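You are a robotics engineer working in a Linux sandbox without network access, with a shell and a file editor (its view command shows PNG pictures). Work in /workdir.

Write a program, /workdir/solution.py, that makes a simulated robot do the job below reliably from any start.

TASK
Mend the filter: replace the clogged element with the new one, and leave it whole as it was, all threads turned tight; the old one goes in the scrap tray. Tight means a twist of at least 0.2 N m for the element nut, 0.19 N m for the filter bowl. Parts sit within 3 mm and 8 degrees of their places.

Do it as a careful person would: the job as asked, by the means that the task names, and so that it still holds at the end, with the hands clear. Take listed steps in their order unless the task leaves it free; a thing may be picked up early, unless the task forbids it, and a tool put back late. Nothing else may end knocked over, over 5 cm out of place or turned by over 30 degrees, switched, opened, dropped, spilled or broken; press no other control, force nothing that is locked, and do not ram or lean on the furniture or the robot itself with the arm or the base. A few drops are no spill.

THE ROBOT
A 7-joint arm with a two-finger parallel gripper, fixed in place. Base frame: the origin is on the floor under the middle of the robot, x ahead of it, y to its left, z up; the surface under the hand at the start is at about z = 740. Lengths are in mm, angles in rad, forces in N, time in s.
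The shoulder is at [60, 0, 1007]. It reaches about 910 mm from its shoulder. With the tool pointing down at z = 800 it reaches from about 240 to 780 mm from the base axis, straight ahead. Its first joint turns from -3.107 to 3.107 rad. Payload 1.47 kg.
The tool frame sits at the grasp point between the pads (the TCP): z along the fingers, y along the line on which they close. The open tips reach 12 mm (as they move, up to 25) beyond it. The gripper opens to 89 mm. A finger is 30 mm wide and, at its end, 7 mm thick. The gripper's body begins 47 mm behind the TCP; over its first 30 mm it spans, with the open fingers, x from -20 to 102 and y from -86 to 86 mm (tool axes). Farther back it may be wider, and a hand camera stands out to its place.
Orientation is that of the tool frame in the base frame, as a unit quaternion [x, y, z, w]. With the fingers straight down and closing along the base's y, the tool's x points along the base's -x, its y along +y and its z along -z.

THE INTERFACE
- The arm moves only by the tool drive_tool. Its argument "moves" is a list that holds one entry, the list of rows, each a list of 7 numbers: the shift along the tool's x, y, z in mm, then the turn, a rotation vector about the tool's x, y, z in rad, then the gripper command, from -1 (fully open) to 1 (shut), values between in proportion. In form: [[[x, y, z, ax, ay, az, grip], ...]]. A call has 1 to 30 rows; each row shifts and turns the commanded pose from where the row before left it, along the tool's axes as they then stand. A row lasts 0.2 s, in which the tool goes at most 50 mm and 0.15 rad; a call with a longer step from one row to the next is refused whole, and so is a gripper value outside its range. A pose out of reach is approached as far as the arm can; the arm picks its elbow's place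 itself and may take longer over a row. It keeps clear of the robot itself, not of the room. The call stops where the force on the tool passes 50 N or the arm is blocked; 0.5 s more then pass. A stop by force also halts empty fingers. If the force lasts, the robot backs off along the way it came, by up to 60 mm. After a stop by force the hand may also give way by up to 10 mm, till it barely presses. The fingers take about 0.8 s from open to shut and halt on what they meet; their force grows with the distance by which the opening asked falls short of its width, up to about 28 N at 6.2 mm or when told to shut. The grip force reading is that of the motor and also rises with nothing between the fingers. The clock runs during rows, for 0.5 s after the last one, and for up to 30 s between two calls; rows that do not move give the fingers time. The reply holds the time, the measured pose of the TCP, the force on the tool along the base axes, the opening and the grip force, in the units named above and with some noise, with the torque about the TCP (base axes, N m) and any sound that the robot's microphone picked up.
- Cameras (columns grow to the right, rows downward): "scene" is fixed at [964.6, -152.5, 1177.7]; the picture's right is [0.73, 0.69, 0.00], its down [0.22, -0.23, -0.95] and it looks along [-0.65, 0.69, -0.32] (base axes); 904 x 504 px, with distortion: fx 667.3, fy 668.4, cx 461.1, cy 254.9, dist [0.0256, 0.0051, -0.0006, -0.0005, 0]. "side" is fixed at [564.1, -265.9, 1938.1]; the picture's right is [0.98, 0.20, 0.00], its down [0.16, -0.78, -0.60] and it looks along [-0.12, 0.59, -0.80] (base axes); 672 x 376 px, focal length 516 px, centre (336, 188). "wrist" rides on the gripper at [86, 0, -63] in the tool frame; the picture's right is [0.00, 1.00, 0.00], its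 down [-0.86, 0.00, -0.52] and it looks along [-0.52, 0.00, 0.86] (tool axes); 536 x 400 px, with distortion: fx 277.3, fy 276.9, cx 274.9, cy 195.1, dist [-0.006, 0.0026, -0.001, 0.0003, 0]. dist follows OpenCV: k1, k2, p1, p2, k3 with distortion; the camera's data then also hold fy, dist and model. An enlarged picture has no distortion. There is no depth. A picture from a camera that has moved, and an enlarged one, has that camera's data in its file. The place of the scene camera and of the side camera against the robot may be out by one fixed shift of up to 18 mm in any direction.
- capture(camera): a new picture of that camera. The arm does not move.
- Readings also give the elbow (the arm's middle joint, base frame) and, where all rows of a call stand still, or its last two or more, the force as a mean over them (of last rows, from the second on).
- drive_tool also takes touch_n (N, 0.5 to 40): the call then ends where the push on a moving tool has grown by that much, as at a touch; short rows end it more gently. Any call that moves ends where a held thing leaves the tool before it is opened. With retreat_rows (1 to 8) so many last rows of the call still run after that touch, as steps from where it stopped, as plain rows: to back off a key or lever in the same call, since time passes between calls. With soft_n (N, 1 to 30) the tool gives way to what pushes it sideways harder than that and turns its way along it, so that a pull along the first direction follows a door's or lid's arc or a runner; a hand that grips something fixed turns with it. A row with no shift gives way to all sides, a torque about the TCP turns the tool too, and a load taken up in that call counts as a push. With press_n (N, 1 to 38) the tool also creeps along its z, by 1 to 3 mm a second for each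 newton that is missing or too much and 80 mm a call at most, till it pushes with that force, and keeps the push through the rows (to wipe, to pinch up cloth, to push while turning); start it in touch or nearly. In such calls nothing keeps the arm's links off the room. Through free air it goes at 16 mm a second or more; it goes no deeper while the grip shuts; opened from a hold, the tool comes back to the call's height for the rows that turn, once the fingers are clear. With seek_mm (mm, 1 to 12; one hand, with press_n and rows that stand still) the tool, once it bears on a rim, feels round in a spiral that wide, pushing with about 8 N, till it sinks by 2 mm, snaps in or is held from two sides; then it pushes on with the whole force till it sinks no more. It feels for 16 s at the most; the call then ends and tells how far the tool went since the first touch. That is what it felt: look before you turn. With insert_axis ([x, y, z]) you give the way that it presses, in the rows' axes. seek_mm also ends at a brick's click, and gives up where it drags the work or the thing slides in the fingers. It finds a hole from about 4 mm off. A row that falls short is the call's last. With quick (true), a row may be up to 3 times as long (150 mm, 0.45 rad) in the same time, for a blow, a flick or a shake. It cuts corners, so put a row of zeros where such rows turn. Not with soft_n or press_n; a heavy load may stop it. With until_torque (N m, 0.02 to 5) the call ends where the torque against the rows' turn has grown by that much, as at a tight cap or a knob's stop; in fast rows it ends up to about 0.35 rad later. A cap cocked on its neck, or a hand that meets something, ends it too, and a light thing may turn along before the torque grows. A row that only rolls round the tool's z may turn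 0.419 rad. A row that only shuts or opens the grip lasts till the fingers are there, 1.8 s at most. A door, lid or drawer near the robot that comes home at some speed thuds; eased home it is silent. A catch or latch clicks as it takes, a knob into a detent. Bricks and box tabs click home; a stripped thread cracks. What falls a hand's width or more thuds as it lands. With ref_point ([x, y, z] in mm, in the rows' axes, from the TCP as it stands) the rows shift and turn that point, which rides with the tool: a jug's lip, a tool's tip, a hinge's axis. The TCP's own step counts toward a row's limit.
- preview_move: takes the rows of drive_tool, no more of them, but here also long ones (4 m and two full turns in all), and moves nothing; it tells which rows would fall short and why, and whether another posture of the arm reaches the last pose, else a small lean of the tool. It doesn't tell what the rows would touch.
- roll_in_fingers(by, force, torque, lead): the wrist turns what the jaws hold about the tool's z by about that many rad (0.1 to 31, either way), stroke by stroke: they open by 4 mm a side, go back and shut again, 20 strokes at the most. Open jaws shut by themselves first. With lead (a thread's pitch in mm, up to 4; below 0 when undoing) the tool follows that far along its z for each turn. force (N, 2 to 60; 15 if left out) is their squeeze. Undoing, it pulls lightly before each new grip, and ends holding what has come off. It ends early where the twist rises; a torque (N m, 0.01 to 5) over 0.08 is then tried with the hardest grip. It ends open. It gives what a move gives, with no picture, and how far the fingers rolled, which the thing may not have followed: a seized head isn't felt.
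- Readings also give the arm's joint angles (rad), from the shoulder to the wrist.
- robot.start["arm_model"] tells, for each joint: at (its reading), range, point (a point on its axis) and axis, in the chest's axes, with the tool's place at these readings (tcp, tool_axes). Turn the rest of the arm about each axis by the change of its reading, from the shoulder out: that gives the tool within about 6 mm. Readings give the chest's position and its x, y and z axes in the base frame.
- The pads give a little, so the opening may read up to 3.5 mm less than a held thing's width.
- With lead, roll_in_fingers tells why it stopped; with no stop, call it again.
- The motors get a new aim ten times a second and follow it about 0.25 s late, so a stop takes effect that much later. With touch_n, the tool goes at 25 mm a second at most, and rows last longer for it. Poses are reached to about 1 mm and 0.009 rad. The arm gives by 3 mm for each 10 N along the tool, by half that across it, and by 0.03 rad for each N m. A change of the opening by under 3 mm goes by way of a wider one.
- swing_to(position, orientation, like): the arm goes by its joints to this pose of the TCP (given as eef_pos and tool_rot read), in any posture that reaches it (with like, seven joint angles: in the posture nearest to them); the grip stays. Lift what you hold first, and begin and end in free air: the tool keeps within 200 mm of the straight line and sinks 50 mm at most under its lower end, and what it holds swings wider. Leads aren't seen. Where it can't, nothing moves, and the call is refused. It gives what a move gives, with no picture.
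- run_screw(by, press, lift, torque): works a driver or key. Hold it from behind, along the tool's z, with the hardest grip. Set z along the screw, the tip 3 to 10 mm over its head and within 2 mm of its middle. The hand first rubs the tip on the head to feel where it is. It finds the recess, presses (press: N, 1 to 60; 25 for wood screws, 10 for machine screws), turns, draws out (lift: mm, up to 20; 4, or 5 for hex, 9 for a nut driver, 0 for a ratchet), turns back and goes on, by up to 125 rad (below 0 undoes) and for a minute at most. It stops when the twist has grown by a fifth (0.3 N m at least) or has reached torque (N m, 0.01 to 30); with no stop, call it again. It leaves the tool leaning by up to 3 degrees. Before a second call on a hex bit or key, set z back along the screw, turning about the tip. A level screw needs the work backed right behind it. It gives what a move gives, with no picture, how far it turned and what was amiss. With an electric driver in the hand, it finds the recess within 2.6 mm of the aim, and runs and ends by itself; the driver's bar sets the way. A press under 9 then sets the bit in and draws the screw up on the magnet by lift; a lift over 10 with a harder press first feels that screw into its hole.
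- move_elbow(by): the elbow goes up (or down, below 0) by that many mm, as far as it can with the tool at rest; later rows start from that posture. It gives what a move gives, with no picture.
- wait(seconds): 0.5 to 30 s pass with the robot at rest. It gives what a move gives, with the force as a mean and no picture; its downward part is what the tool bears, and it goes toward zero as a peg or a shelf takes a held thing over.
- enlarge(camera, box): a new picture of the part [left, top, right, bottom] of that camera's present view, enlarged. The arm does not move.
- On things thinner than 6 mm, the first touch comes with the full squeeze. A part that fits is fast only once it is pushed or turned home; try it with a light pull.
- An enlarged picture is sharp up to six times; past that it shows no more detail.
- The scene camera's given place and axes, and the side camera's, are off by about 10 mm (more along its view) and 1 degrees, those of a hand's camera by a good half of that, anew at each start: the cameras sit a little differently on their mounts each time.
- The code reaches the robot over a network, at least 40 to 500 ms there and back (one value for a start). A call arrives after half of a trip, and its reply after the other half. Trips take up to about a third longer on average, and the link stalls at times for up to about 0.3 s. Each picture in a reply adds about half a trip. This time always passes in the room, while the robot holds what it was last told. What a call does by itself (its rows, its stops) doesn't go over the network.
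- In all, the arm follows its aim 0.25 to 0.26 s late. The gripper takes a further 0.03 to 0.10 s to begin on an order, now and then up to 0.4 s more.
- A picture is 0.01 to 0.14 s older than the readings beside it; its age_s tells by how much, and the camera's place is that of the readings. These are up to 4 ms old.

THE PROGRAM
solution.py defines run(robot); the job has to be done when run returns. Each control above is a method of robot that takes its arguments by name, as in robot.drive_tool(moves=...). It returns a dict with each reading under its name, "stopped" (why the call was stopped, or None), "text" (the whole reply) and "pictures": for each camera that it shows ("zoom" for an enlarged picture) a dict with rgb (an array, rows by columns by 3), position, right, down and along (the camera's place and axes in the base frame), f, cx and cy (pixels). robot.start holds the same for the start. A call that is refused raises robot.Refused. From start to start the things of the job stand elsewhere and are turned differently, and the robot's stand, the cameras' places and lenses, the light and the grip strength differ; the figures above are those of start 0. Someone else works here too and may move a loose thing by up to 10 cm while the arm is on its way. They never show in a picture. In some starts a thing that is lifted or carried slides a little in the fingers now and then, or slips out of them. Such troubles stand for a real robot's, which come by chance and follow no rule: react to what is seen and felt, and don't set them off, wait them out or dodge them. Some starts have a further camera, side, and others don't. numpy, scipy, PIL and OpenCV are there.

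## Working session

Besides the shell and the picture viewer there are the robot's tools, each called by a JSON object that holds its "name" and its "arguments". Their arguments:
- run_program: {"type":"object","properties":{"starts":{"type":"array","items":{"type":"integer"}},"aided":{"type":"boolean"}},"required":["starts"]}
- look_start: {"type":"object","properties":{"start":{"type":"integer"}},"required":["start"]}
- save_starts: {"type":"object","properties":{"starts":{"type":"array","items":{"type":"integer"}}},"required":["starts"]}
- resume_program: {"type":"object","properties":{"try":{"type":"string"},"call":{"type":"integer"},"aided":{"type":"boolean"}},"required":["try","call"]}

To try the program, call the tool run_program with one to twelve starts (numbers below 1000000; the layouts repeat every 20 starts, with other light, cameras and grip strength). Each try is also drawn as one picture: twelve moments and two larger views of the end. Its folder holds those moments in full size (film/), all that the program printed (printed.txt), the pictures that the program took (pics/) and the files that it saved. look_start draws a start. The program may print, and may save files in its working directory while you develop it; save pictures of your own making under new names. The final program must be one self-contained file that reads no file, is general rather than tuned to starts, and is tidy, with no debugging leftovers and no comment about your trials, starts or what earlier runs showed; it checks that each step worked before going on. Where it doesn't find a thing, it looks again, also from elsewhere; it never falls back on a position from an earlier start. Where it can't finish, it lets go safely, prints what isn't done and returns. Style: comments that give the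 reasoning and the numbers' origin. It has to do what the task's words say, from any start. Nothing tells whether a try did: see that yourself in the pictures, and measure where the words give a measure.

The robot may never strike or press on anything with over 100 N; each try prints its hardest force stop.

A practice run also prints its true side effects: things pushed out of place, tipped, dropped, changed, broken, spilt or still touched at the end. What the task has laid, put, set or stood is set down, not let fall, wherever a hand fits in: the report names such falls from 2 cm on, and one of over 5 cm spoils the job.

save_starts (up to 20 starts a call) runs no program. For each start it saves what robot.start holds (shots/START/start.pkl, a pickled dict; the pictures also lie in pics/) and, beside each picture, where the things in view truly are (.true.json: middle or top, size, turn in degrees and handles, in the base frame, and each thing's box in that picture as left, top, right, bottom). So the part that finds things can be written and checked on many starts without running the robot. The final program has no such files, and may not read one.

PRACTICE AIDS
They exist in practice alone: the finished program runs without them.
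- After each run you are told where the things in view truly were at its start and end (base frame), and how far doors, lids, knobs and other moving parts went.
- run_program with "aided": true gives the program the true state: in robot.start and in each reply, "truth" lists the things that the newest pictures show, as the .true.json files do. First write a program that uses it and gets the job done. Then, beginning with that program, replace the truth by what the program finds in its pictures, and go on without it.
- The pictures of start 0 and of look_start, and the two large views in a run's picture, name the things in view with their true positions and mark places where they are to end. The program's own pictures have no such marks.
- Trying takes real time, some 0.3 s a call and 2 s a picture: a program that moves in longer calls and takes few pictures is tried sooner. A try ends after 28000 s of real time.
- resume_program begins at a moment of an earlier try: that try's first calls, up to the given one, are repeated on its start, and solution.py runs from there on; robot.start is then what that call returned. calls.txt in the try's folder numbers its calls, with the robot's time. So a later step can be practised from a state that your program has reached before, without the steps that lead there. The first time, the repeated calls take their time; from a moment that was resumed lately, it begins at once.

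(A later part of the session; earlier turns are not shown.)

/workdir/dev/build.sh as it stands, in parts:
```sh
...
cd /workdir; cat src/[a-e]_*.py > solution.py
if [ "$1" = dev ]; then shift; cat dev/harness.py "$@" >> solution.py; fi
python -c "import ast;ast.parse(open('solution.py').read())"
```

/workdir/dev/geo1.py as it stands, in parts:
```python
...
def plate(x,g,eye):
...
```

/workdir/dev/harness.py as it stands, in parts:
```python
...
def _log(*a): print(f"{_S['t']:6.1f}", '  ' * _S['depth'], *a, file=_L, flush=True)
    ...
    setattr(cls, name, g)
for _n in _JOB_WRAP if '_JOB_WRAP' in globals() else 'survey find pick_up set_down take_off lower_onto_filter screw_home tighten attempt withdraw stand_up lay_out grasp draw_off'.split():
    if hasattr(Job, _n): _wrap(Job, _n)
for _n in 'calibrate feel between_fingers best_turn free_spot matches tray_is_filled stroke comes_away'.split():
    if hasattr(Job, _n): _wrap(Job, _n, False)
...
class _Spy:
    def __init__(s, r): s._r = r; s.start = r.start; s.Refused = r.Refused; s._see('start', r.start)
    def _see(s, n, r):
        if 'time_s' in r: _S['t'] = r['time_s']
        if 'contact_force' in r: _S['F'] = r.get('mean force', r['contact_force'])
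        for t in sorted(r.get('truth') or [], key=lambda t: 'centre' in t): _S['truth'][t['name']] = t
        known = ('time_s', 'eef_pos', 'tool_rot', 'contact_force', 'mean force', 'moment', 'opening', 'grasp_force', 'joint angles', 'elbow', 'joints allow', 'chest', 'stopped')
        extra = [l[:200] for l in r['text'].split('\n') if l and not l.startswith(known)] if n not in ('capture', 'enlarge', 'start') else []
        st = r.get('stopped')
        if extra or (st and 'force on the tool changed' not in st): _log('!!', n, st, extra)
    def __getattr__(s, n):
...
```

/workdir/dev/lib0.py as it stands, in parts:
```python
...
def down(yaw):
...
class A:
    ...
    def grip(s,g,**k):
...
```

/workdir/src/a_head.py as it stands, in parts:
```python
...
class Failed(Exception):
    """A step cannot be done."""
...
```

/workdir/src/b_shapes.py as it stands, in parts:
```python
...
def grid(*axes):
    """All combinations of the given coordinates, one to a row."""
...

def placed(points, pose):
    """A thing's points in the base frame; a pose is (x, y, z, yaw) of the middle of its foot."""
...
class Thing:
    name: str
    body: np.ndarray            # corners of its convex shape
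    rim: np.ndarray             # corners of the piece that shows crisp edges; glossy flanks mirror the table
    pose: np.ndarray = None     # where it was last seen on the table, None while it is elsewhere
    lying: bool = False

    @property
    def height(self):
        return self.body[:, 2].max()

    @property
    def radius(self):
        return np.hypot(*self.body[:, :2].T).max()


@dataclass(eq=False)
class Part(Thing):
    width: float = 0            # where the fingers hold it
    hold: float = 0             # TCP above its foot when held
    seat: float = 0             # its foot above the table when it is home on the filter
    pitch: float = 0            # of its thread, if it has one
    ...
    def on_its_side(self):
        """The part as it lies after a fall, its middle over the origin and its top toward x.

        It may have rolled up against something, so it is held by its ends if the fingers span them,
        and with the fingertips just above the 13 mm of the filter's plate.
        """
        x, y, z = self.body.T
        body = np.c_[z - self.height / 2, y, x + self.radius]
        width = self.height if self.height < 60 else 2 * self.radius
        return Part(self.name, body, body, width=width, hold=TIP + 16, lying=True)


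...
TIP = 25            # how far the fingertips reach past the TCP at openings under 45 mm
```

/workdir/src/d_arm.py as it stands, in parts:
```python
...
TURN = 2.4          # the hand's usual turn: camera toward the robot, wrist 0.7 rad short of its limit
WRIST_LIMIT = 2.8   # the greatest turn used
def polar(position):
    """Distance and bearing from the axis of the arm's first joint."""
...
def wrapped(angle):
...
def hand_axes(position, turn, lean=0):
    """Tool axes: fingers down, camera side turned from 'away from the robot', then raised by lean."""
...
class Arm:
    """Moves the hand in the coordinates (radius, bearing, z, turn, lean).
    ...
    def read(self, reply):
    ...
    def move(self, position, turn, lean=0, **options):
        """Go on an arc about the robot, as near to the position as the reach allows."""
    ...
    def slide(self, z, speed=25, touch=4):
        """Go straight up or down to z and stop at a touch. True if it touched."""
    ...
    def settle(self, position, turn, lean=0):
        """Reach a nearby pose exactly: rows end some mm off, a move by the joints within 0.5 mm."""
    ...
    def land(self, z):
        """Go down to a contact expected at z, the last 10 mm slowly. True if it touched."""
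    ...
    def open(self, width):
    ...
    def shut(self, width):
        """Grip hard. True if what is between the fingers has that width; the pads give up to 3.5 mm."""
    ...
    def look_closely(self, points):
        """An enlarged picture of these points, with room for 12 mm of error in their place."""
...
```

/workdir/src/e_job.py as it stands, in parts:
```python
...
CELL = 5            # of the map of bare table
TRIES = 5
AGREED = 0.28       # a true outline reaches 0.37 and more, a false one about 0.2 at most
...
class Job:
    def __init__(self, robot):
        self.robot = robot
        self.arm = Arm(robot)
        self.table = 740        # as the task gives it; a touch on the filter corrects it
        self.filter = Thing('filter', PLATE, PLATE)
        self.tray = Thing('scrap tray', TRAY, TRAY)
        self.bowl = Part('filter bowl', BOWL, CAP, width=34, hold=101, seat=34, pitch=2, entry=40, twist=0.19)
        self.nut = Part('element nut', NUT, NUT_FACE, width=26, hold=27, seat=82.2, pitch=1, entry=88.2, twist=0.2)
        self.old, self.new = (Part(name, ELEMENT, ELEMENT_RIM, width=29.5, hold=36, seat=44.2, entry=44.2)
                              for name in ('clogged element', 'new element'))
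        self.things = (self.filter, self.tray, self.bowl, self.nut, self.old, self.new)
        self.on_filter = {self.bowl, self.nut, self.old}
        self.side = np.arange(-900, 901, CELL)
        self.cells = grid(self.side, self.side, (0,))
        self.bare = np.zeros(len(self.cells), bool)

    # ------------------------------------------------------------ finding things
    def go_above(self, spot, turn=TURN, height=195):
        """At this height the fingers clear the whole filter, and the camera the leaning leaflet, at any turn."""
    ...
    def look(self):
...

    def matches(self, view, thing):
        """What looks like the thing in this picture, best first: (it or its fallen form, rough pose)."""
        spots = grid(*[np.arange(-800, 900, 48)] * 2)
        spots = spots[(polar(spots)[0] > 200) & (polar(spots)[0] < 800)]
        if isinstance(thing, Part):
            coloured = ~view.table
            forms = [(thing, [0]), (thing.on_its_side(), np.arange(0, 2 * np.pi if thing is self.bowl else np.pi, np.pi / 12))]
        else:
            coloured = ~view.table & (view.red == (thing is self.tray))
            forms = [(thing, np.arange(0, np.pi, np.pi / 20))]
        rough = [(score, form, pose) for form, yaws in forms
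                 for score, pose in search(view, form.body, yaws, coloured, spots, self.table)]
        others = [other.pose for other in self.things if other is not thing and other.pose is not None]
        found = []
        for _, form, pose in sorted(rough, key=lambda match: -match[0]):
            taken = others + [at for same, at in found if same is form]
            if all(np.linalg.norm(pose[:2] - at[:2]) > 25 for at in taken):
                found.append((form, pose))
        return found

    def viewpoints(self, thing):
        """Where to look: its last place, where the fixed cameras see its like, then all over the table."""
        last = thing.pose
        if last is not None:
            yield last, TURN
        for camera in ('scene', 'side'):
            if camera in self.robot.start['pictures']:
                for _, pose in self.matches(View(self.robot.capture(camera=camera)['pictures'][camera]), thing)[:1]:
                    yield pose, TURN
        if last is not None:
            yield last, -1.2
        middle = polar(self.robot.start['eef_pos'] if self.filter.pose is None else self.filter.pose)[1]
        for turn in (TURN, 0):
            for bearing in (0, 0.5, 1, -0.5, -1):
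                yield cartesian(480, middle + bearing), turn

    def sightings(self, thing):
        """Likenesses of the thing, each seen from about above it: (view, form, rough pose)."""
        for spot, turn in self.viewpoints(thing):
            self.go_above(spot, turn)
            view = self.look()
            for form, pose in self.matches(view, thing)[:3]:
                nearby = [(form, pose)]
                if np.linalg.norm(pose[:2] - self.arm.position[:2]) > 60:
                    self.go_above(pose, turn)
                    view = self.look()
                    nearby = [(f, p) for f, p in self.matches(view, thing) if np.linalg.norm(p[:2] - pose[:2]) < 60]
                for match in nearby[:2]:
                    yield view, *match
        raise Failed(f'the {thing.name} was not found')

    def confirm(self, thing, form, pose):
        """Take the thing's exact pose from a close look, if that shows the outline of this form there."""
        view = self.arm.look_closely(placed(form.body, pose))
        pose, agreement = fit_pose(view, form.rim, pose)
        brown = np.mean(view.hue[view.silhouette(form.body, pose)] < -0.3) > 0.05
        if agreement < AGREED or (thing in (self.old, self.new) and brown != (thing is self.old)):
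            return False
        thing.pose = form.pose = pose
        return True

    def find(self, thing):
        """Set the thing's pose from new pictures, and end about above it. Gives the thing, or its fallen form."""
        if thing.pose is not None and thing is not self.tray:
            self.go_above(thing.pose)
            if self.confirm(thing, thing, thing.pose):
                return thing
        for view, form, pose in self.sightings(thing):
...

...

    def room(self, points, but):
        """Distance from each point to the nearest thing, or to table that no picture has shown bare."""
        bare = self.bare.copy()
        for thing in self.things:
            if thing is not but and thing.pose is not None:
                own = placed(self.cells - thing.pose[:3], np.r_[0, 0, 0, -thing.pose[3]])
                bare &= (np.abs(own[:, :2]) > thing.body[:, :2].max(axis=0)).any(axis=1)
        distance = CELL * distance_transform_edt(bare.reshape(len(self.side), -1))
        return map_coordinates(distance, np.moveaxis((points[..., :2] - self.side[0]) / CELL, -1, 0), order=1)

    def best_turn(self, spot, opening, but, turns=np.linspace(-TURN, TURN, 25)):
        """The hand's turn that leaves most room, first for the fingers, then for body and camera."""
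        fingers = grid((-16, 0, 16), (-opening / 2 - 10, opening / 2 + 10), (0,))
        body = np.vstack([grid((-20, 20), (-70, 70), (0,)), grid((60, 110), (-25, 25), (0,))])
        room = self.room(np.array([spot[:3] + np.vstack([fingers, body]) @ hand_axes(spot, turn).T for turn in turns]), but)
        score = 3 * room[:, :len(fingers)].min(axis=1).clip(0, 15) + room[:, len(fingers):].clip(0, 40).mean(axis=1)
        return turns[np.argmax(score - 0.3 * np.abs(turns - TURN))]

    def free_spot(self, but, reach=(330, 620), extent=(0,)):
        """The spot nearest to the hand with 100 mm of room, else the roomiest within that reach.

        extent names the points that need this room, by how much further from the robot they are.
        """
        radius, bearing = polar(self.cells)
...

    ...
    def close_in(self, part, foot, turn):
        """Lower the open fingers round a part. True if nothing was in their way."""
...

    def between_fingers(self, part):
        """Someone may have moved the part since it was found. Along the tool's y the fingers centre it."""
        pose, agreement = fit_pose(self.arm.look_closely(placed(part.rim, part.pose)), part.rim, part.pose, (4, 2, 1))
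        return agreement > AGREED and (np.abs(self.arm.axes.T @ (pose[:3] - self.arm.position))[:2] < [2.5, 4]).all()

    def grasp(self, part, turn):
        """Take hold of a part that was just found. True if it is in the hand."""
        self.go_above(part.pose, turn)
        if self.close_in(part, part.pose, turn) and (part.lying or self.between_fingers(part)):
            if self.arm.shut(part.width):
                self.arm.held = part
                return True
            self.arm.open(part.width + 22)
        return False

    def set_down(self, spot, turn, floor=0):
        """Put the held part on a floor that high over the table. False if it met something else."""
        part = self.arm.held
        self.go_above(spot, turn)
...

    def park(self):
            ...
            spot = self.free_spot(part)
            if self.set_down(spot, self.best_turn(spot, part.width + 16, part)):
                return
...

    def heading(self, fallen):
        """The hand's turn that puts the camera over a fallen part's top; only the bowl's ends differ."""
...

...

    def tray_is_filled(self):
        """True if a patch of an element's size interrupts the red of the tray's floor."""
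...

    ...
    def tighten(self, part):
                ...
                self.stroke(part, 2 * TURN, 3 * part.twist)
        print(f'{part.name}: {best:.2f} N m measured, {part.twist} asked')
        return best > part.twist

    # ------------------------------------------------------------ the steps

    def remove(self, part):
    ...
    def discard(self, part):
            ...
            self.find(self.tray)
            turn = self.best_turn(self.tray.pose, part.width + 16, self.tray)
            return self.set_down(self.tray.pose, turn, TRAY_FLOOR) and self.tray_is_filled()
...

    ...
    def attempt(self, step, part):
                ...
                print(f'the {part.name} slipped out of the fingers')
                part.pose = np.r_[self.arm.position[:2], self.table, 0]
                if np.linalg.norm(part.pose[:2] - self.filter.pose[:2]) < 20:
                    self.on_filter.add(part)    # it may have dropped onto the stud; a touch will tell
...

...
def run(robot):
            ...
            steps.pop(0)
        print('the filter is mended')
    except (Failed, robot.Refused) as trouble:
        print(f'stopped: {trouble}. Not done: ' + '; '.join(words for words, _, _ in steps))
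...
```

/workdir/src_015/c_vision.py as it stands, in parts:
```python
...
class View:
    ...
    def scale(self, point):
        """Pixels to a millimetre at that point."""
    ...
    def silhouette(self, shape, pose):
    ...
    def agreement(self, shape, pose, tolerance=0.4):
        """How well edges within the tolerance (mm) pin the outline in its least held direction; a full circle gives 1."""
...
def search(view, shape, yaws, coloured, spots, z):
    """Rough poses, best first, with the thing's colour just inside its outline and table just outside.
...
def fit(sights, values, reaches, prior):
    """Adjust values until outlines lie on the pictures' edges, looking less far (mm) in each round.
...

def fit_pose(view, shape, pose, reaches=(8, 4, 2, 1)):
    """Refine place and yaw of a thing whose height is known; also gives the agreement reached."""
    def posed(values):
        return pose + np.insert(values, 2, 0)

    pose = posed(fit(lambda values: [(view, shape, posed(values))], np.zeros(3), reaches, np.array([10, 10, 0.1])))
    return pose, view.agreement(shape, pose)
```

View /workdir/dev/m.png

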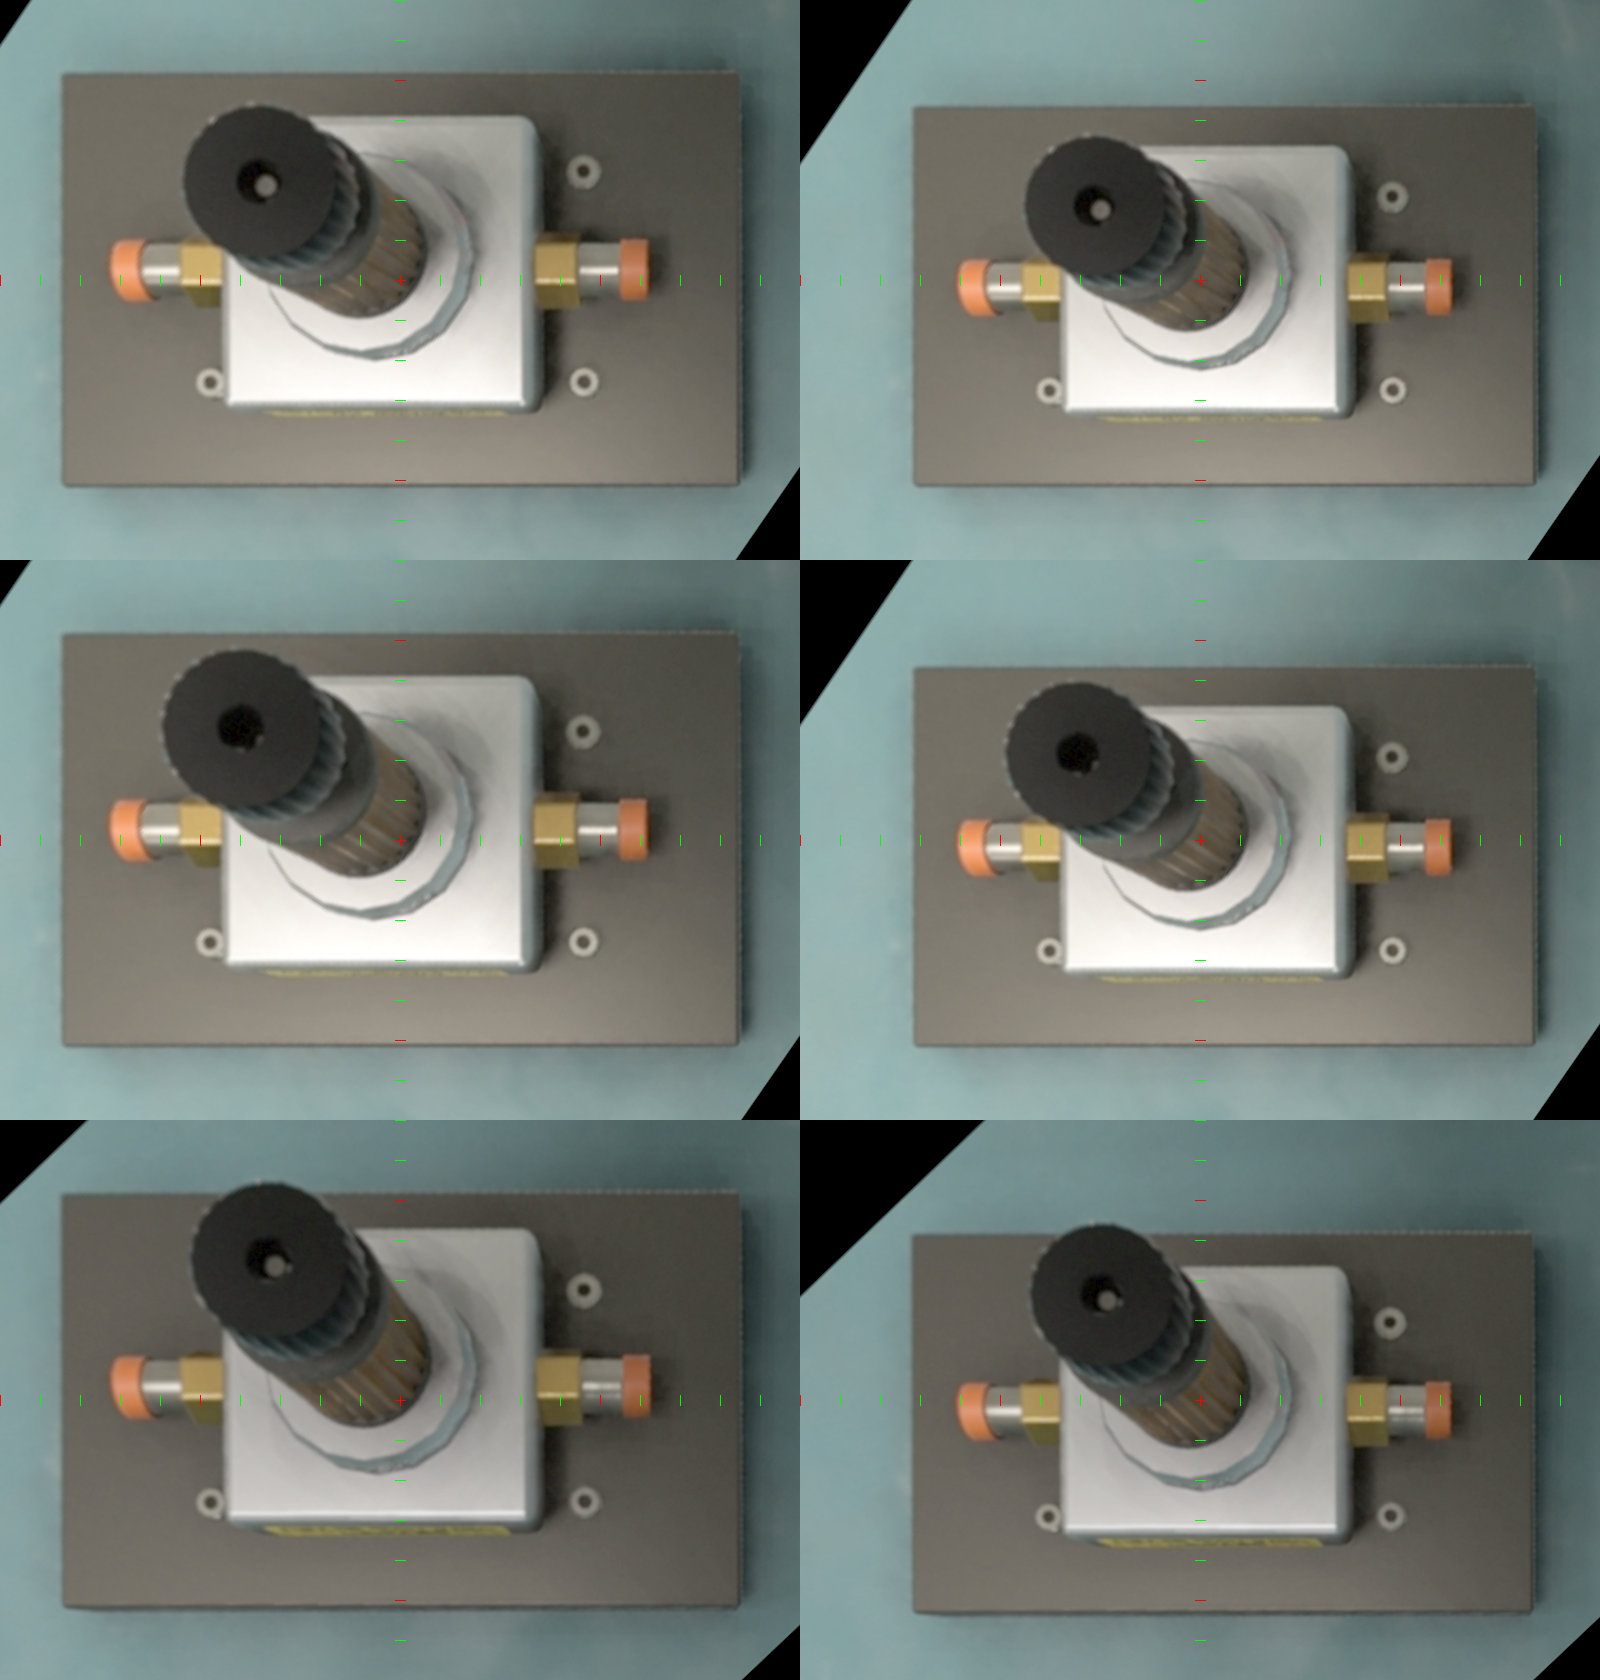

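```bash
cd /workdir; cp -r src src_017; python - <<'EOF'
import re
def sub(path, old, new):
    s=open(path).read(); assert s.count(old)==1,(path,old[:60],s.count(old)); open(path,'w').write(s.replace(old,new))
B='src/b_shapes.py'; C='src/c_vision.py'; E='src/e_job.py'
sub(B,"""    lying: bool = False

""","""    fallen: bool = False

""")
sub(B,"""        return np.hypot(*self.body[:, :2].T).max()

""",'''        return np.hypot(*self.body[:, :2].T).max()

    def covers(self, points):
        """Which of these points lie within its footprint."""
        own = placed(points - self.pose[:3], np.r_[0, 0, 0, -self.pose[3]])
        return (np.abs(own[..., :2]) <= self.body[:, :2].max(axis=0)).all(axis=-1)

''')
sub(B,'''        It may have rolled up against something, so it is held by its ends if the fingers span them,
        and with the fingertips just above the 13 mm of the filter's plate.
        """''','''        It may have rolled up against the filter's plate, so the fingertips stay just above those 13 mm.
        """''')
sub(B,'''        width = self.height if self.height < 60 else 2 * self.radius
        return Part(self.name, body, body, width=width, hold=TIP + 16, lying=True)
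''','''        return Part(self.name, body, body, fallen=True, width=2 * self.radius, hold=TIP + 16)
''')

sub(C,'''def fit_pose(view, shape, pose, reaches=(8, 4, 2, 1)):
    """Refine place and yaw of a thing whose height is known; also gives the agreement reached."""
    def posed(values):
        return pose + np.insert(values, 2, 0)

    pose = posed(fit(lambda values: [(view, shape, posed(values))], np.zeros(3), reaches, np.array([10, 10, 0.1])))
    return pose, view.agreement(shape, pose)
''','''def fit_pose(view, shape, pose, reaches=(8, 4, 2, 1)):
    """Refine place and yaw of a thing whose height is known."""
    def posed(values):
        return pose + np.insert(values, 2, 0)

    return posed(fit(lambda values: [(view, shape, posed(values))], np.zeros(3), reaches, np.array([10, 10, 0.1])))
''')

s=open(E).read()
a=s.index("    def matches(self, view, thing):"); b=s.index("    def viewpoints(")
s=s[:a]+'''    def others(self, but):
        """The things that stand on the table, besides that one."""
        return [thing for thing in self.things if thing is not but and thing.pose is not None]

    def matches(self, view, thing):
        """What looks like the thing in this picture, best first: (it or its fallen form, rough pose)."""
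        spots = grid(*[np.arange(-800, 900, 48)] * 2)
        spots = spots[(polar(spots)[0] > 200) & (polar(spots)[0] < 800)]
        if isinstance(thing, Part):
            coloured, yaws = ~view.table, np.arange(0, 2 * np.pi if thing is self.bowl else np.pi, np.pi / 12)
            forms = [(thing, [0]), (thing.on_its_side(), yaws)]
        else:
            coloured = ~view.table & (view.red == (thing is self.tray))
            forms = [(thing, np.arange(0, np.pi, np.pi / 20))]
        rough = [(score, form, pose) for form, yaws in forms
                 for score, pose in search(view, form.body, yaws, coloured, spots, self.table)]
        found = []
        for _, form, pose in sorted(rough, key=lambda match: -match[0]):
            if (not any(other.covers(pose[:3]) for other in self.others(thing))
                    and all(np.linalg.norm(pose[:2] - at[:2]) > 25 for same, at in found if same is form)):
                found.append((form, pose))
        return found

'''+s[b:]
open(E,'w').write(s)
sub(E,'''            for form, pose in self.matches(view, thing)[:3]:
                nearby = [(form, pose)]
                if np.linalg.norm(pose[:2] - self.arm.position[:2]) > 60:
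                    self.go_above(pose, turn)
                    view = self.look()
                    nearby = [(f, p) for f, p in self.matches(view, thing) if np.linalg.norm(p[:2] - pose[:2]) < 60]
                for match in nearby[:2]:
                    yield view, *match
''','''            matches = self.matches(view, thing)
            places = [pose[:2] for _, pose in matches[:4]]
            for k, place in enumerate(places):
                if any(np.linalg.norm(place - earlier) < 40 for earlier in places[:k]):
                    continue
                if np.linalg.norm(place - self.arm.position[:2]) > 60:
                    self.go_above(place, turn)
                    view = self.look()
                    matches = self.matches(view, thing)
                nearby = [(form, pose) for form, pose in matches if np.linalg.norm(pose[:2] - place) < 60]
                # The upright form goes first, since its test is the stricter one.
                for match in sorted(nearby[:3], key=lambda match: match[0].fallen):
                    yield view, *match
''')
s=open(E).read()
a=s.index("    def confirm(self"); b=s.index("    def find(self")
s=s[:a]+'''    def stands_out(self, view, thing, form, pose):
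        """True if this form hides the table, while the table shows all round it but for other known things."""
        inside = view.silhouette(form.body, pose)
        gap = distance_transform_edt(~inside) / view.scale(pose[:3])
        round_it = (gap > 4) & (gap < 12)       # closer in there is its shadow
        for other in self.others(thing):
            round_it &= ~view.silhouette(other.body, other.pose)
        # At a corner of something larger, the table shows on two thirds of the way round at most.
        return view.table[inside].sum() < 0.3 * inside.sum() and view.table[round_it].sum() > 0.8 * round_it.sum()

    def confirm(self, thing, form, pose):
        """Take the thing's exact pose from a close look, if that shows this form of it there."""
        view = self.arm.look_closely(placed(form.body, pose))
        if form.fallen:     # pleats and glass have no crisp edge, so the border of the table's colour serves
            view.contrast = cv2.GaussianBlur(100 * view.table.astype(np.float32), (0, 0), 2)
            pose = fit_pose(view, form.rim, pose, (8, 5, 3))
            shown = self.stands_out(view, thing, form, pose)
        else:
            pose = fit_pose(view, form.rim, pose)
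            # A free upright part reaches 0.57 and more, a fallen one 0.42; the hand hides some of the plate.
            shown = view.agreement(form.rim, pose) > (AGREED if thing is self.filter else 0.48)
        if shown and thing in (self.old, self.new):
            shown = (np.mean(view.hue[view.silhouette(form.body, pose)] < -0.3) > 0.05) == (thing is self.old)
        if shown:
            thing.pose = form.pose = pose
        return shown

'''+s[b:]
a=s.index("    def room(self"); b=s.index("    def free_spot(self")
s=s[:a]+'''    def room(self, points, but):
        """Distance from each point to the nearest thing, or to table that no picture has shown bare."""
        bare = self.bare.copy()
        for thing in self.others(but):
            bare &= ~thing.covers(self.cells)
        distance = CELL * distance_transform_edt(bare.reshape(len(self.side), -1))
        return map_coordinates(distance, np.moveaxis((points[..., :2] - self.side[0]) / CELL, -1, 0), order=1)

    def roomiest(self, grips, but, failures=0):
        """Of these (spot, turn, width), the one that leaves most room, first for the fingers, then for body and camera."""
        body = np.vstack([grid((-20, 20), (-70, 70), (0,)), grid((60, 110), (-25, 25), (0,))])
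        hands = [spot[:3] + np.vstack([grid((-16, 0, 16), (-width / 2 - 21, width / 2 + 21), (0,)), body]) @ hand_axes(spot, turn).T
                 for spot, turn, width in grips]
        room = self.room(np.array(hands), but)
        score = 3 * room[:, :6].min(axis=1).clip(0, 15) + room[:, 6:].clip(0, 40).mean(axis=1)
        score -= [0.3 * abs(turn - TURN) for _, turn, _ in grips]
        # After a failure chance has a say, lest the same try be made again.
        return grips[np.argmax(score + 25 * failures * self.chance.random(len(grips)))]

    def best_turn(self, spot, part, but, failures=0):
        return self.roomiest([(spot, turn, part.width) for turn in np.linspace(-TURN, TURN, 25)], but, failures)[1]

'''+s[b:]
a=s.index("    def between_fingers(self"); b=s.index("    def set_down(self")
s=s[:a]+'''    def between_fingers(self, part):
        """Someone may have moved the part since it was found. Along the tool's y the fingers centre it."""
        view = self.arm.look_closely(placed(part.rim, part.pose))
        pose = fit_pose(view, part.rim, part.pose, (4, 2, 1))
        offset = self.arm.axes.T @ (pose[:3] - self.arm.position)
        return view.agreement(part.rim, pose) > AGREED and (np.abs(offset[:2]) < [2.5, 4]).all()

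    def grasp(self, part, foot, turn):
        """Take hold of a part that was just found. True if it is in the hand."""
        self.go_above(foot, turn)
        if self.close_in(part, foot, turn) and (part.fallen or self.between_fingers(part)):
            if self.arm.shut(part.width):
                self.arm.held = part
                return True
            self.arm.open(part.width + 22)
        return False

'''+s[b:]
a=s.index("    def heading(self"); b=s.index("    def tray_is_filled(self")
s=s[:a]+'''    # ------------------------------------------------------------ parts that have slipped out

    def heading(self, form):
        """The hand's turn that puts the camera over a fallen part's top; only the bowl's ends are told apart."""
        turn = wrapped(form.pose[3] - polar(form.pose)[1])
        return turn if form.name == self.bowl.name else wrapped(2 * turn) / 2

    def nut_as_it_rests(self):
        """The nut, or its fallen form if it is upside down.

        Its underside has a hub, 14 mm wide and 4 mm high. If that points up, the fingertips sink past it.
        """
        nut = self.nut
        top = nut.pose[:3] + [0, 0, nut.height + TIP]
        self.arm.open(20)
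        if self.arm.settle(top + [0, 0, 10], TURN) and self.arm.land(top[2]) and self.arm.position[2] < top[2] - 2:
            return replace(nut, fallen=True, pose=np.r_[nut.pose[:3], polar(nut.pose)[1]])
        return nut

    def lay_out(self, part, form, failures):
        """Lay a fallen part, top away from the robot, where the leaning hand has room and reach."""
        heading, length = self.heading(form), np.ptp(form.body[:, 0])
        # A short part is held across or by its ends, the long bowl across, at one of three places.
        shifts, quarters = ((0,), range(4)) if length < 60 else ((0, -25, 15), (0, 2))
        grips = [(placed(np.array([shift, 0, 0]), form.pose), wrapped(heading + k * np.pi / 2), length if k % 2 else form.width)
                 for shift in shifts for k in quarters]
        spot, turn, width = self.roomiest([grip for grip in grips if abs(grip[1]) < WRIST_LIMIT], part, failures)
        if not self.grasp(replace(form, width=width), spot, turn):
            return False
        turn = np.clip(wrapped(turn - heading), -WRIST_LIMIT, WRIST_LIMIT)
        held = self.arm.held
        if not any(self.set_down(self.free_spot(part, (400, 490), (-100, 0, 60)), turn) for _ in range(TRIES)):
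            raise Failed('no free place to stand a part up')
        part.pose = held.pose
        return True

    def tip_up(self, part, form):
        """Grip the part across with the hand leaning back, tip it nearly a quarter turn and set it down.

        At leans of -0.55 and 0.92 rad, camera and forearm clear the table, and the fingers' corners reach
        29 and 27 mm down. The pads cover a part that is short of the TCP by about the height of its middle.
        """
        turn, middle = self.heading(form), form.height / 2
        outward = hand_axes(form.pose, turn)[:, 0]
        short = min(middle, 12)
        above = form.pose[:3] + short * outward + [0, 0, 110]
        self.go_above(above, turn)
        self.arm.open(form.width + 22)
        if self.arm.settle(above, turn, -0.55) and not self.arm.slide(self.table + 31.5) and self.arm.shut(form.width):
            self.arm.held = form
            self.arm.slide(above[2])
            self.arm.move(above, turn, 0.92, touch_n=8)
            self.arm.land(self.table + max(np.ptp(form.body[:, 0]) / 2 + short, 27))
            part.pose = np.r_[(above + (31.5 - middle) * outward)[:2], self.table, 0]
        self.arm.open(form.width + 16)
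        self.arm.slide(above[2] + 50)
        self.arm.move(above + [0, 0, 50], turn)

    def pick_up(self, part):
        """Get a part on the table into the hand, upright."""
        laid, failures = None, 0
        for _ in range(3 * TRIES):
            form = self.find(part)
            if form is self.nut and part in self.dropped:
                form = self.nut_as_it_rests()
            if not form.fallen:
                if self.grasp(part, part.pose, self.best_turn(part.pose, part, part, failures)):
                    return
                failures += 1
            elif laid is not None and np.linalg.norm(form.pose[:2] - laid[:2]) < 40 and abs(self.heading(form)) < 0.5:
                self.tip_up(part, form)
            elif self.lay_out(part, form, failures):
                laid, failures = part.pose, 0
            else:
                failures += 1
        raise Failed(f'the {part.name} could not be picked up')

'''+s[b:]
s=s.replace("self.best_turn(spot, part.width + 16, part)","self.best_turn(spot, part, part)").replace("self.best_turn(self.tray.pose, part.width + 16, self.tray)","self.best_turn(self.tray.pose, part, self.tray)")
s=s.replace("""        self.on_filter = {self.bowl, self.nut, self.old}
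""","""        self.on_filter = {self.bowl, self.nut, self.old}
        self.dropped = set()
        self.doubtful = []      # parts whose twist could not be shown to be enough
        self.chance = np.random.default_rng(0)
""")
s=s.replace("""        print(f'{part.name}: {best:.2f} N m measured, {part.twist} asked')
        return best > part.twist
""","""        print(f'{part.name}: {best:.2f} N m measured, {part.twist} asked')
        if best < part.twist:
            self.doubtful.append(part.name)
        return True
""")
s=s.replace("""                part.pose = np.r_[self.arm.position[:2], self.table, 0]
                if np""","""                self.dropped.add(part)
                part.pose = np.r_[self.arm.position[:2], self.table, 0]
                if np""")
s=s.replace("""        print('the filter is mended')
""","""        print(f'not shown to be tight: {", ".join(job.doubtful)}' if job.doubtful else 'the filter is mended')
""")
open(E,'w').write(s)
H='dev/harness.py'; s=open(H).read()
s=s.replace("x.lying","x.fallen").replace("stand_up lay_out grasp draw_off","tip_up lay_out grasp draw_off").replace("'calibrate feel between_fingers best_turn","'calibrate feel between_fingers stands_out nut_as_it_rests roomiest")
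s=s.replace("""        if extra or (st""","""        if st and 'left the tool' in st: _log('SLIP at', r['eef_pos'])
        if extra or (st""")
s+='''
def _state(tag):
    r = _S['spy'].capture(camera='scene'); _log(tag, {t['name']: (t.get('centre'), t.get('tilt')) for t in r.get('truth') or [] if 'centre' in t})
_check = Arm.check_hold
def _check_hold(self):
    try: _check(self)
    except Slipped: _log('SLIPPED', self.position); _state('AFTER SLIP'); raise
Arm.check_hold = _check_hold
'''
s=s.replace("def __init__(s, r): s._r = r;","def __init__(s, r): _S['spy'] = s; s._r = r;")
open(H,'w').write(s)
EOF
grep -n "lying" src/*.py; dev/build.sh dev; python -c "
import pyflakes" 2>&1
```

```text
Traceback (most recent call last):
  File "<string>", line 2, in <module>
    import pyflakes
ModuleNotFoundError: No module named 'pyflakes'
```

{"name": "run_program", "arguments": {"starts": [30,31,32,33,34,35,36,37,38,39,40,41], "aided": true}}

```text
start 30: the program ran to its end; ended at 716 s after 283 calls; force stops 0; side effects: none; picture: runs/018_start30/film.png
truly, at the start (base frame, mm): filter head middle [490.0, 518.0, 787.0], turned 0.0 degrees; new element middle [643.0, 334.0, 759.0], turned -60.0 degrees; element nut middle [490.0, 518.0, 829.0], turned 0.0 degrees; filter bowl middle [490.0, 518.0, 819.0], turned 0.0 degrees; clogged element middle [490.0, 518.0, 803.0], turned 0.0 degrees; scrap tray top [346.0, 684.0, 744.0], turned -45.0 degrees
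truly, at the end (base frame, mm): filter head middle [491.0, 519.0, 787.0], turned 0.0 degrees; new element middle [643.0, 334.0, 759.0], turned -60.0 degrees; element nut middle [309.0, 510.0, 747.0], turned 16.0 degrees; filter bowl middle [489.0, 365.0, 785.0], turned -100.0 degrees; clogged element middle [223.0, 592.0, 759.0], turned -79.0 degrees; scrap tray top [346.0, 684.0, 744.0], turned -45.0 degrees; scrap tray middle [346.0, 684.0, 755.0], turned -45.0 degrees
stopped: too many tries. Not done: put the clogged element in the scrap tray; fit the new element; tighten the element nut; tighten the filter bowl

start 31: the program ran to its end; ended at 946 s after 384 calls; force stops 0; side effects: none; picture: runs/018_start31/film.png
truly, at the start (base frame, mm): filter head middle [525.0, 388.0, 787.0], turned -24.0 degrees; new element middle [597.0, 251.0, 759.0], turned 154.0 degrees; element nut middle [525.0, 388.0, 829.0], turned -24.0 degrees; filter bowl middle [525.0, 388.0, 819.0], turned -24.0 degrees; clogged element middle [525.0, 388.0, 803.0], turned -24.0 degrees; scrap tray top [310.0, 578.0, 744.0], turned -45.0 degrees
truly, at the end (base frame, mm): filter head middle [525.0, 388.0, 787.0], turned -24.0 degrees; new element middle [597.0, 251.0, 759.0], turned 154.0 degrees; element nut middle [329.0, 386.0, 747.0], turned -101.0 degrees; filter bowl middle [450.0, 257.0, 785.0], turned -155.0 degrees; clogged element middle [312.0, 577.0, 763.0], turned 146.0 degrees; scrap tray top [310.0, 578.0, 744.0], turned -45.0 degrees; filter leaflet middle [760.0, 493.0, 873.0], turned -59.0 degrees
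stopped: the new element could not be picked up. Not done: fit the new element; tighten the element nut; tighten the filter bowl

start 32: the program ran to its end; ended at 655 s after 265 calls; force stops 0; side effects: none; picture: runs/018_start32/film.png
truly, at the start (base frame, mm): filter head middle [421.0, 418.0, 787.0], turned -81.0 degrees; new element middle [561.0, 214.0, 759.0], turned 92.0 degrees; element nut middle [421.0, 418.0, 829.0], turned -81.0 degrees; filter bowl middle [421.0, 418.0, 819.0], turned -81.0 degrees; clogged element middle [421.0, 418.0, 803.0], turned -81.0 degrees; scrap tray top [275.0, 613.0, 744.0], turned -45.0 degrees
truly, at the end (base frame, mm): filter head middle [421.0, 418.0, 787.0], turned -81.0 degrees; new element middle [561.0, 214.0, 759.0], turned 92.0 degrees; element nut middle [580.0, 335.0, 747.0], turned -42.0 degrees; filter bowl middle [270.0, 405.0, 785.0], turned 71.0 degrees; clogged element middle [271.0, 613.0, 763.0], turned -60.0 degrees; scrap tray top [275.0, 613.0, 744.0], turned -45.0 degrees
stopped: the scrap tray was not found. Not done: put the clogged element in the scrap tray; fit the new element; tighten the element nut; tighten the filter bowl

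start 33: the program ran to its end; ended at 1005 s after 446 calls; force stops 0; side effects: none; picture: runs/018_start33/film.png
truly, at the start (base frame, mm): filter head middle [425.0, 290.0, 787.0], turned -54.0 degrees; new element middle [511.0, 458.0, 759.0], turned 66.0 degrees; element nut middle [425.0, 290.0, 829.0], turned -54.0 degrees; filter bowl middle [425.0, 290.0, 819.0], turned -54.0 degrees; clogged element middle [425.0, 290.0, 803.0], turned -54.0 degrees; scrap tray top [275.0, 613.0, 744.0], turned -45.0 degrees
truly, at the end (base frame, mm): filter head middle [425.0, 289.0, 787.0], turned -55.0 degrees; new element middle [511.0, 458.0, 759.0], turned 66.0 degrees; element nut middle [518.0, 234.0, 747.0], turned -20.0 degrees; filter bowl middle [571.0, 350.0, 785.0], turned 36.0 degrees; clogged element middle [424.0, 289.0, 803.0], turned -55.0 degrees; scrap tray top [275.0, 613.0, 744.0], turned -45.0 degrees; filter leaflet middle [698.0, 584.0, 873.0], turned -28.0 degrees
the element nut slipped out of the fingers
stopped: the element nut could not be picked up. Not done: take off the element nut; put the clogged element in the scrap tray; fit the new element; tighten the element nut; tighten the filter bowl

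start 34: the program ran to its end; ended at 587 s after 239 calls; force stops 0; side effects: none; picture: runs/018_start34/film.png
truly, at the start (base frame, mm): filter head middle [414.0, 400.0, 787.0], turned -126.0 degrees; new element middle [564.0, 332.0, 759.0], turned 11.0 degrees; element nut middle [414.0, 400.0, 829.0], turned -126.0 degrees; filter bowl middle [414.0, 400.0, 819.0], turned -126.0 degrees; clogged element middle [414.0, 400.0, 803.0], turned -126.0 degrees; scrap tray top [275.0, 684.0, 744.0], turned -45.0 degrees
truly, at the end (base frame, mm): filter head middle [414.0, 400.0, 787.0], turned -126.0 degrees; new element middle [564.0, 332.0, 759.0], turned 11.0 degrees; element nut middle [487.0, 241.0, 747.0], turned -5.0 degrees; filter bowl middle [291.0, 491.0, 785.0], turned 78.0 degrees; clogged element middle [274.0, 672.0, 763.0], turned -103.0 degrees; scrap tray top [275.0, 684.0, 744.0], turned -45.0 degrees
stopped: the scrap tray was not found. Not done: put the clogged element in the scrap tray; fit the new element; tighten the element nut; tighten the filter bowl

start 35: the program ran to its end; ended at 1644 s after 728 calls; force stops 0; side effects: none; picture: runs/018_start35/film.png
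truly, at the start (base frame, mm): filter head middle [437.0, 40.0, 787.0], turned -94.0 degrees; new element middle [505.0, -136.0, 759.0], turned 39.0 degrees; element nut middle [437.0, 40.0, 829.0], turned -94.0 degrees; filter bowl middle [437.0, 40.0, 819.0], turned -94.0 degrees; clogged element middle [437.0, 40.0, 803.0], turned -94.0 degrees; scrap tray top [528.0, 389.0, 744.0], turned -90.0 degrees
truly, at the end (base frame, mm): filter head middle [436.0, 40.0, 787.0], turned -94.0 degrees; new element middle [436.0, 40.0, 803.0], turned -142.0 degrees; element nut middle [436.0, 40.0, 829.0], turned 58.0 degrees; filter bowl middle [649.0, 43.0, 768.0], turned 92.0 degrees; clogged element middle [525.0, 345.0, 763.0], turned -136.0 degrees; scrap tray top [526.0, 353.0, 744.0], turned -91.0 degrees; scrap tray middle [526.0, 353.0, 755.0], turned -91.0 degrees; filter leaflet middle [784.0, 117.0, 873.0], turned -77.0 degrees
element nut: 0.26 N m measured, 0.2 asked
the filter bowl slipped out of the fingers
stopped: the filter bowl could not be picked up. Not done: tighten the filter bowl

start 36: the program ran to its end; ended at 672 s after 302 calls; force stops 0; side effects: none; picture: runs/018_start36/film.png
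truly, at the start (base frame, mm): filter head middle [423.0, 575.0, 787.0], turned -17.0 degrees; new element middle [531.0, 413.0, 759.0], turned 114.0 degrees; element nut middle [423.0, 575.0, 829.0], turned -17.0 degrees; filter bowl middle [423.0, 575.0, 819.0], turned -17.0 degrees; clogged element middle [423.0, 575.0, 803.0], turned -17.0 degrees; scrap tray top [240.0, 719.0, 744.0], turned -45.0 degrees
truly, at the end (base frame, mm): filter head middle [423.0, 575.0, 787.0], turned -17.0 degrees; new element middle [531.0, 413.0, 759.0], turned 114.0 degrees; element nut middle [249.0, 494.0, 747.0], turned -2.0 degrees; filter bowl middle [380.0, 429.0, 785.0], turned 26.0 degrees; clogged element middle [142.0, 596.0, 759.0], turned 7.0 degrees; scrap tray top [239.0, 718.0, 744.0], turned -46.0 degrees; scrap tray middle [239.0, 718.0, 755.0], turned -46.0 degrees
stopped: too many tries. Not done: put the clogged element in the scrap tray; fit the new element; tighten the element nut; tighten the filter bowl

start 37: the program ran to its end; ended at 1194 s after 653 calls; force stops 0; side effects: none; picture: runs/018_start37/film.png
truly, at the start (base frame, mm): filter head middle [581.0, 37.0, 787.0], turned -80.0 degrees; new element middle [561.0, -143.0, 759.0], turned 105.0 degrees; element nut middle [581.0, 37.0, 829.0], turned -80.0 degrees; filter bowl middle [581.0, 37.0, 819.0], turned -80.0 degrees; clogged element middle [581.0, 37.0, 803.0], turned -80.0 degrees; scrap tray top [578.0, 289.0, 744.0], turned -90.0 degrees
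truly, at the end (base frame, mm): filter head middle [579.0, 36.0, 787.0], turned -81.0 degrees; new element middle [580.0, 35.0, 803.0], turned -53.0 degrees; element nut middle [579.0, 36.0, 829.0], turned -24.0 degrees; filter bowl middle [579.0, 36.0, 819.0], turned 60.0 degrees; clogged element middle [577.0, 290.0, 763.0], turned 178.0 degrees; scrap tray top [578.0, 289.0, 744.0], turned -90.0 degrees; filter leaflet middle [819.0, 93.0, 873.0], turned -75.0 degrees; scrap tray middle [578.0, 289.0, 755.0], turned -90.0 degrees
element nut: 0.29 N m measured, 0.2 asked
filter bowl: 0.33 N m measured, 0.19 asked
the filter is mended

start 38: the program ran to its end; ended at 1308 s after 657 calls; force stops 0; side effects: none; picture: runs/018_start38/film.png
truly, at the start (base frame, mm): filter head middle [587.0, 137.0, 787.0], turned -18.0 degrees; new element middle [500.0, -86.0, 759.0], turned 119.0 degrees; element nut middle [587.0, 137.0, 829.0], turned -18.0 degrees; filter bowl middle [587.0, 137.0, 819.0], turned -18.0 degrees; clogged element middle [587.0, 137.0, 803.0], turned -18.0 degrees; scrap tray top [578.0, 339.0, 744.0], turned -90.0 degrees
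truly, at the end (base frame, mm): filter head middle [588.0, 137.0, 787.0], turned -18.0 degrees; new element middle [587.0, 137.0, 803.0], turned 23.0 degrees; element nut middle [588.0, 137.0, 829.0], turned 102.0 degrees; filter bowl middle [588.0, 137.0, 819.0], turned 164.0 degrees; clogged element middle [578.0, 338.0, 763.0], turned -133.0 degrees; scrap tray top [578.0, 339.0, 744.0], turned -90.0 degrees; scrap tray middle [578.0, 339.0, 755.0], turned -90.0 degrees; filter leaflet middle [863.0, 133.0, 873.0], turned -86.0 degrees
element nut: 0.28 N m measured, 0.2 asked
filter bowl: 0.58 N m measured, 0.19 asked
the filter is mended

start 39: the program ran to its end; ended at 1350 s after 724 calls; force stops 0; side effects: none; picture: runs/018_start39/film.png
truly, at the start (base frame, mm): filter head middle [601.0, -72.0, 787.0], turned -54.0 degrees; new element middle [456.0, -96.0, 759.0], turned 41.0 degrees; element nut middle [601.0, -72.0, 829.0], turned -54.0 degrees; filter bowl middle [601.0, -72.0, 819.0], turned -54.0 degrees; clogged element middle [601.0, -72.0, 803.0], turned -54.0 degrees; scrap tray top [578.0, 239.0, 744.0], turned -90.0 degrees
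truly, at the end (base frame, mm): filter head middle [603.0, -72.0, 787.0], turned -54.0 degrees; new element middle [603.0, -72.0, 803.0], turned -63.0 degrees; element nut middle [603.0, -72.0, 829.0], turned -50.0 degrees; filter bowl middle [603.0, -72.0, 819.0], turned -169.0 degrees; clogged element middle [579.0, 237.0, 763.0], turned -113.0 degrees; scrap tray top [578.0, 239.0, 744.0], turned -90.0 degrees; filter leaflet middle [881.0, -49.0, 873.0], turned -75.0 degrees; scrap tray middle [578.0, 239.0, 755.0], turned -90.0 degrees
the filter bowl slipped out of the fingers
element nut: 0.31 N m measured, 0.2 asked
filter bowl: 0.32 N m measured, 0.19 asked
the filter is mended

start 40: the program ran to its end; ended at 1125 s after 592 calls; force stops 0; side effects: none; picture: runs/018_start40/film.png
truly, at the start (base frame, mm): filter head middle [307.0, 389.0, 787.0], turned -11.0 degrees; new element middle [578.0, 382.0, 759.0], turned 43.0 degrees; element nut middle [307.0, 389.0, 829.0], turned -11.0 degrees; filter bowl middle [307.0, 389.0, 819.0], turned -11.0 degrees; clogged element middle [307.0, 389.0, 803.0], turned -11.0 degrees; scrap tray top [240.0, 648.0, 744.0], turned -45.0 degrees
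truly, at the end (base frame, mm): filter head middle [307.0, 389.0, 787.0], turned -12.0 degrees; new element middle [306.0, 389.0, 803.0], turned 66.0 degrees; element nut middle [307.0, 389.0, 829.0], turned -106.0 degrees; filter bowl middle [307.0, 389.0, 819.0], turned -177.0 degrees; clogged element middle [234.0, 648.0, 763.0], turned -154.0 degrees; scrap tray top [240.0, 648.0, 744.0], turned -45.0 degrees; scrap tray middle [240.0, 648.0, 755.0], turned -45.0 degrees
element nut: 0.29 N m measured, 0.2 asked
filter bowl: 0.33 N m measured, 0.19 asked
the filter is mended

start 41: the program ran to its end; ended at 1130 s after 589 calls; force stops 0; side effects: none; picture: runs/018_start41/film.png
truly, at the start (base frame, mm): filter head middle [396.0, 366.0, 787.0], turned -92.0 degrees; new element middle [634.0, 355.0, 759.0], turned 16.0 degrees; element nut middle [396.0, 366.0, 829.0], turned -92.0 degrees; filter bowl middle [396.0, 366.0, 819.0], turned -92.0 degrees; clogged element middle [396.0, 366.0, 803.0], turned -92.0 degrees; scrap tray top [240.0, 648.0, 744.0], turned -45.0 degrees
truly, at the end (base frame, mm): filter head middle [396.0, 366.0, 787.0], turned -92.0 degrees; new element middle [396.0, 366.0, 803.0], turned 31.0 degrees; element nut middle [396.0, 366.0, 829.0], turned 135.0 degrees; filter bowl middle [396.0, 366.0, 819.0], turned -50.0 degrees; clogged element middle [242.0, 649.0, 763.0], turned -66.0 degrees; scrap tray top [240.0, 648.0, 744.0], turned -45.0 degrees; scrap tray middle [240.0, 648.0, 755.0], turned -45.0 degrees; filter leaflet middle [593.0, 717.0, 873.0], turned -60.0 degrees
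element nut: 0.31 N m measured, 0.2 asked
filter bowl: 0.34 N m measured, 0.19 asked
the filter is mended
```

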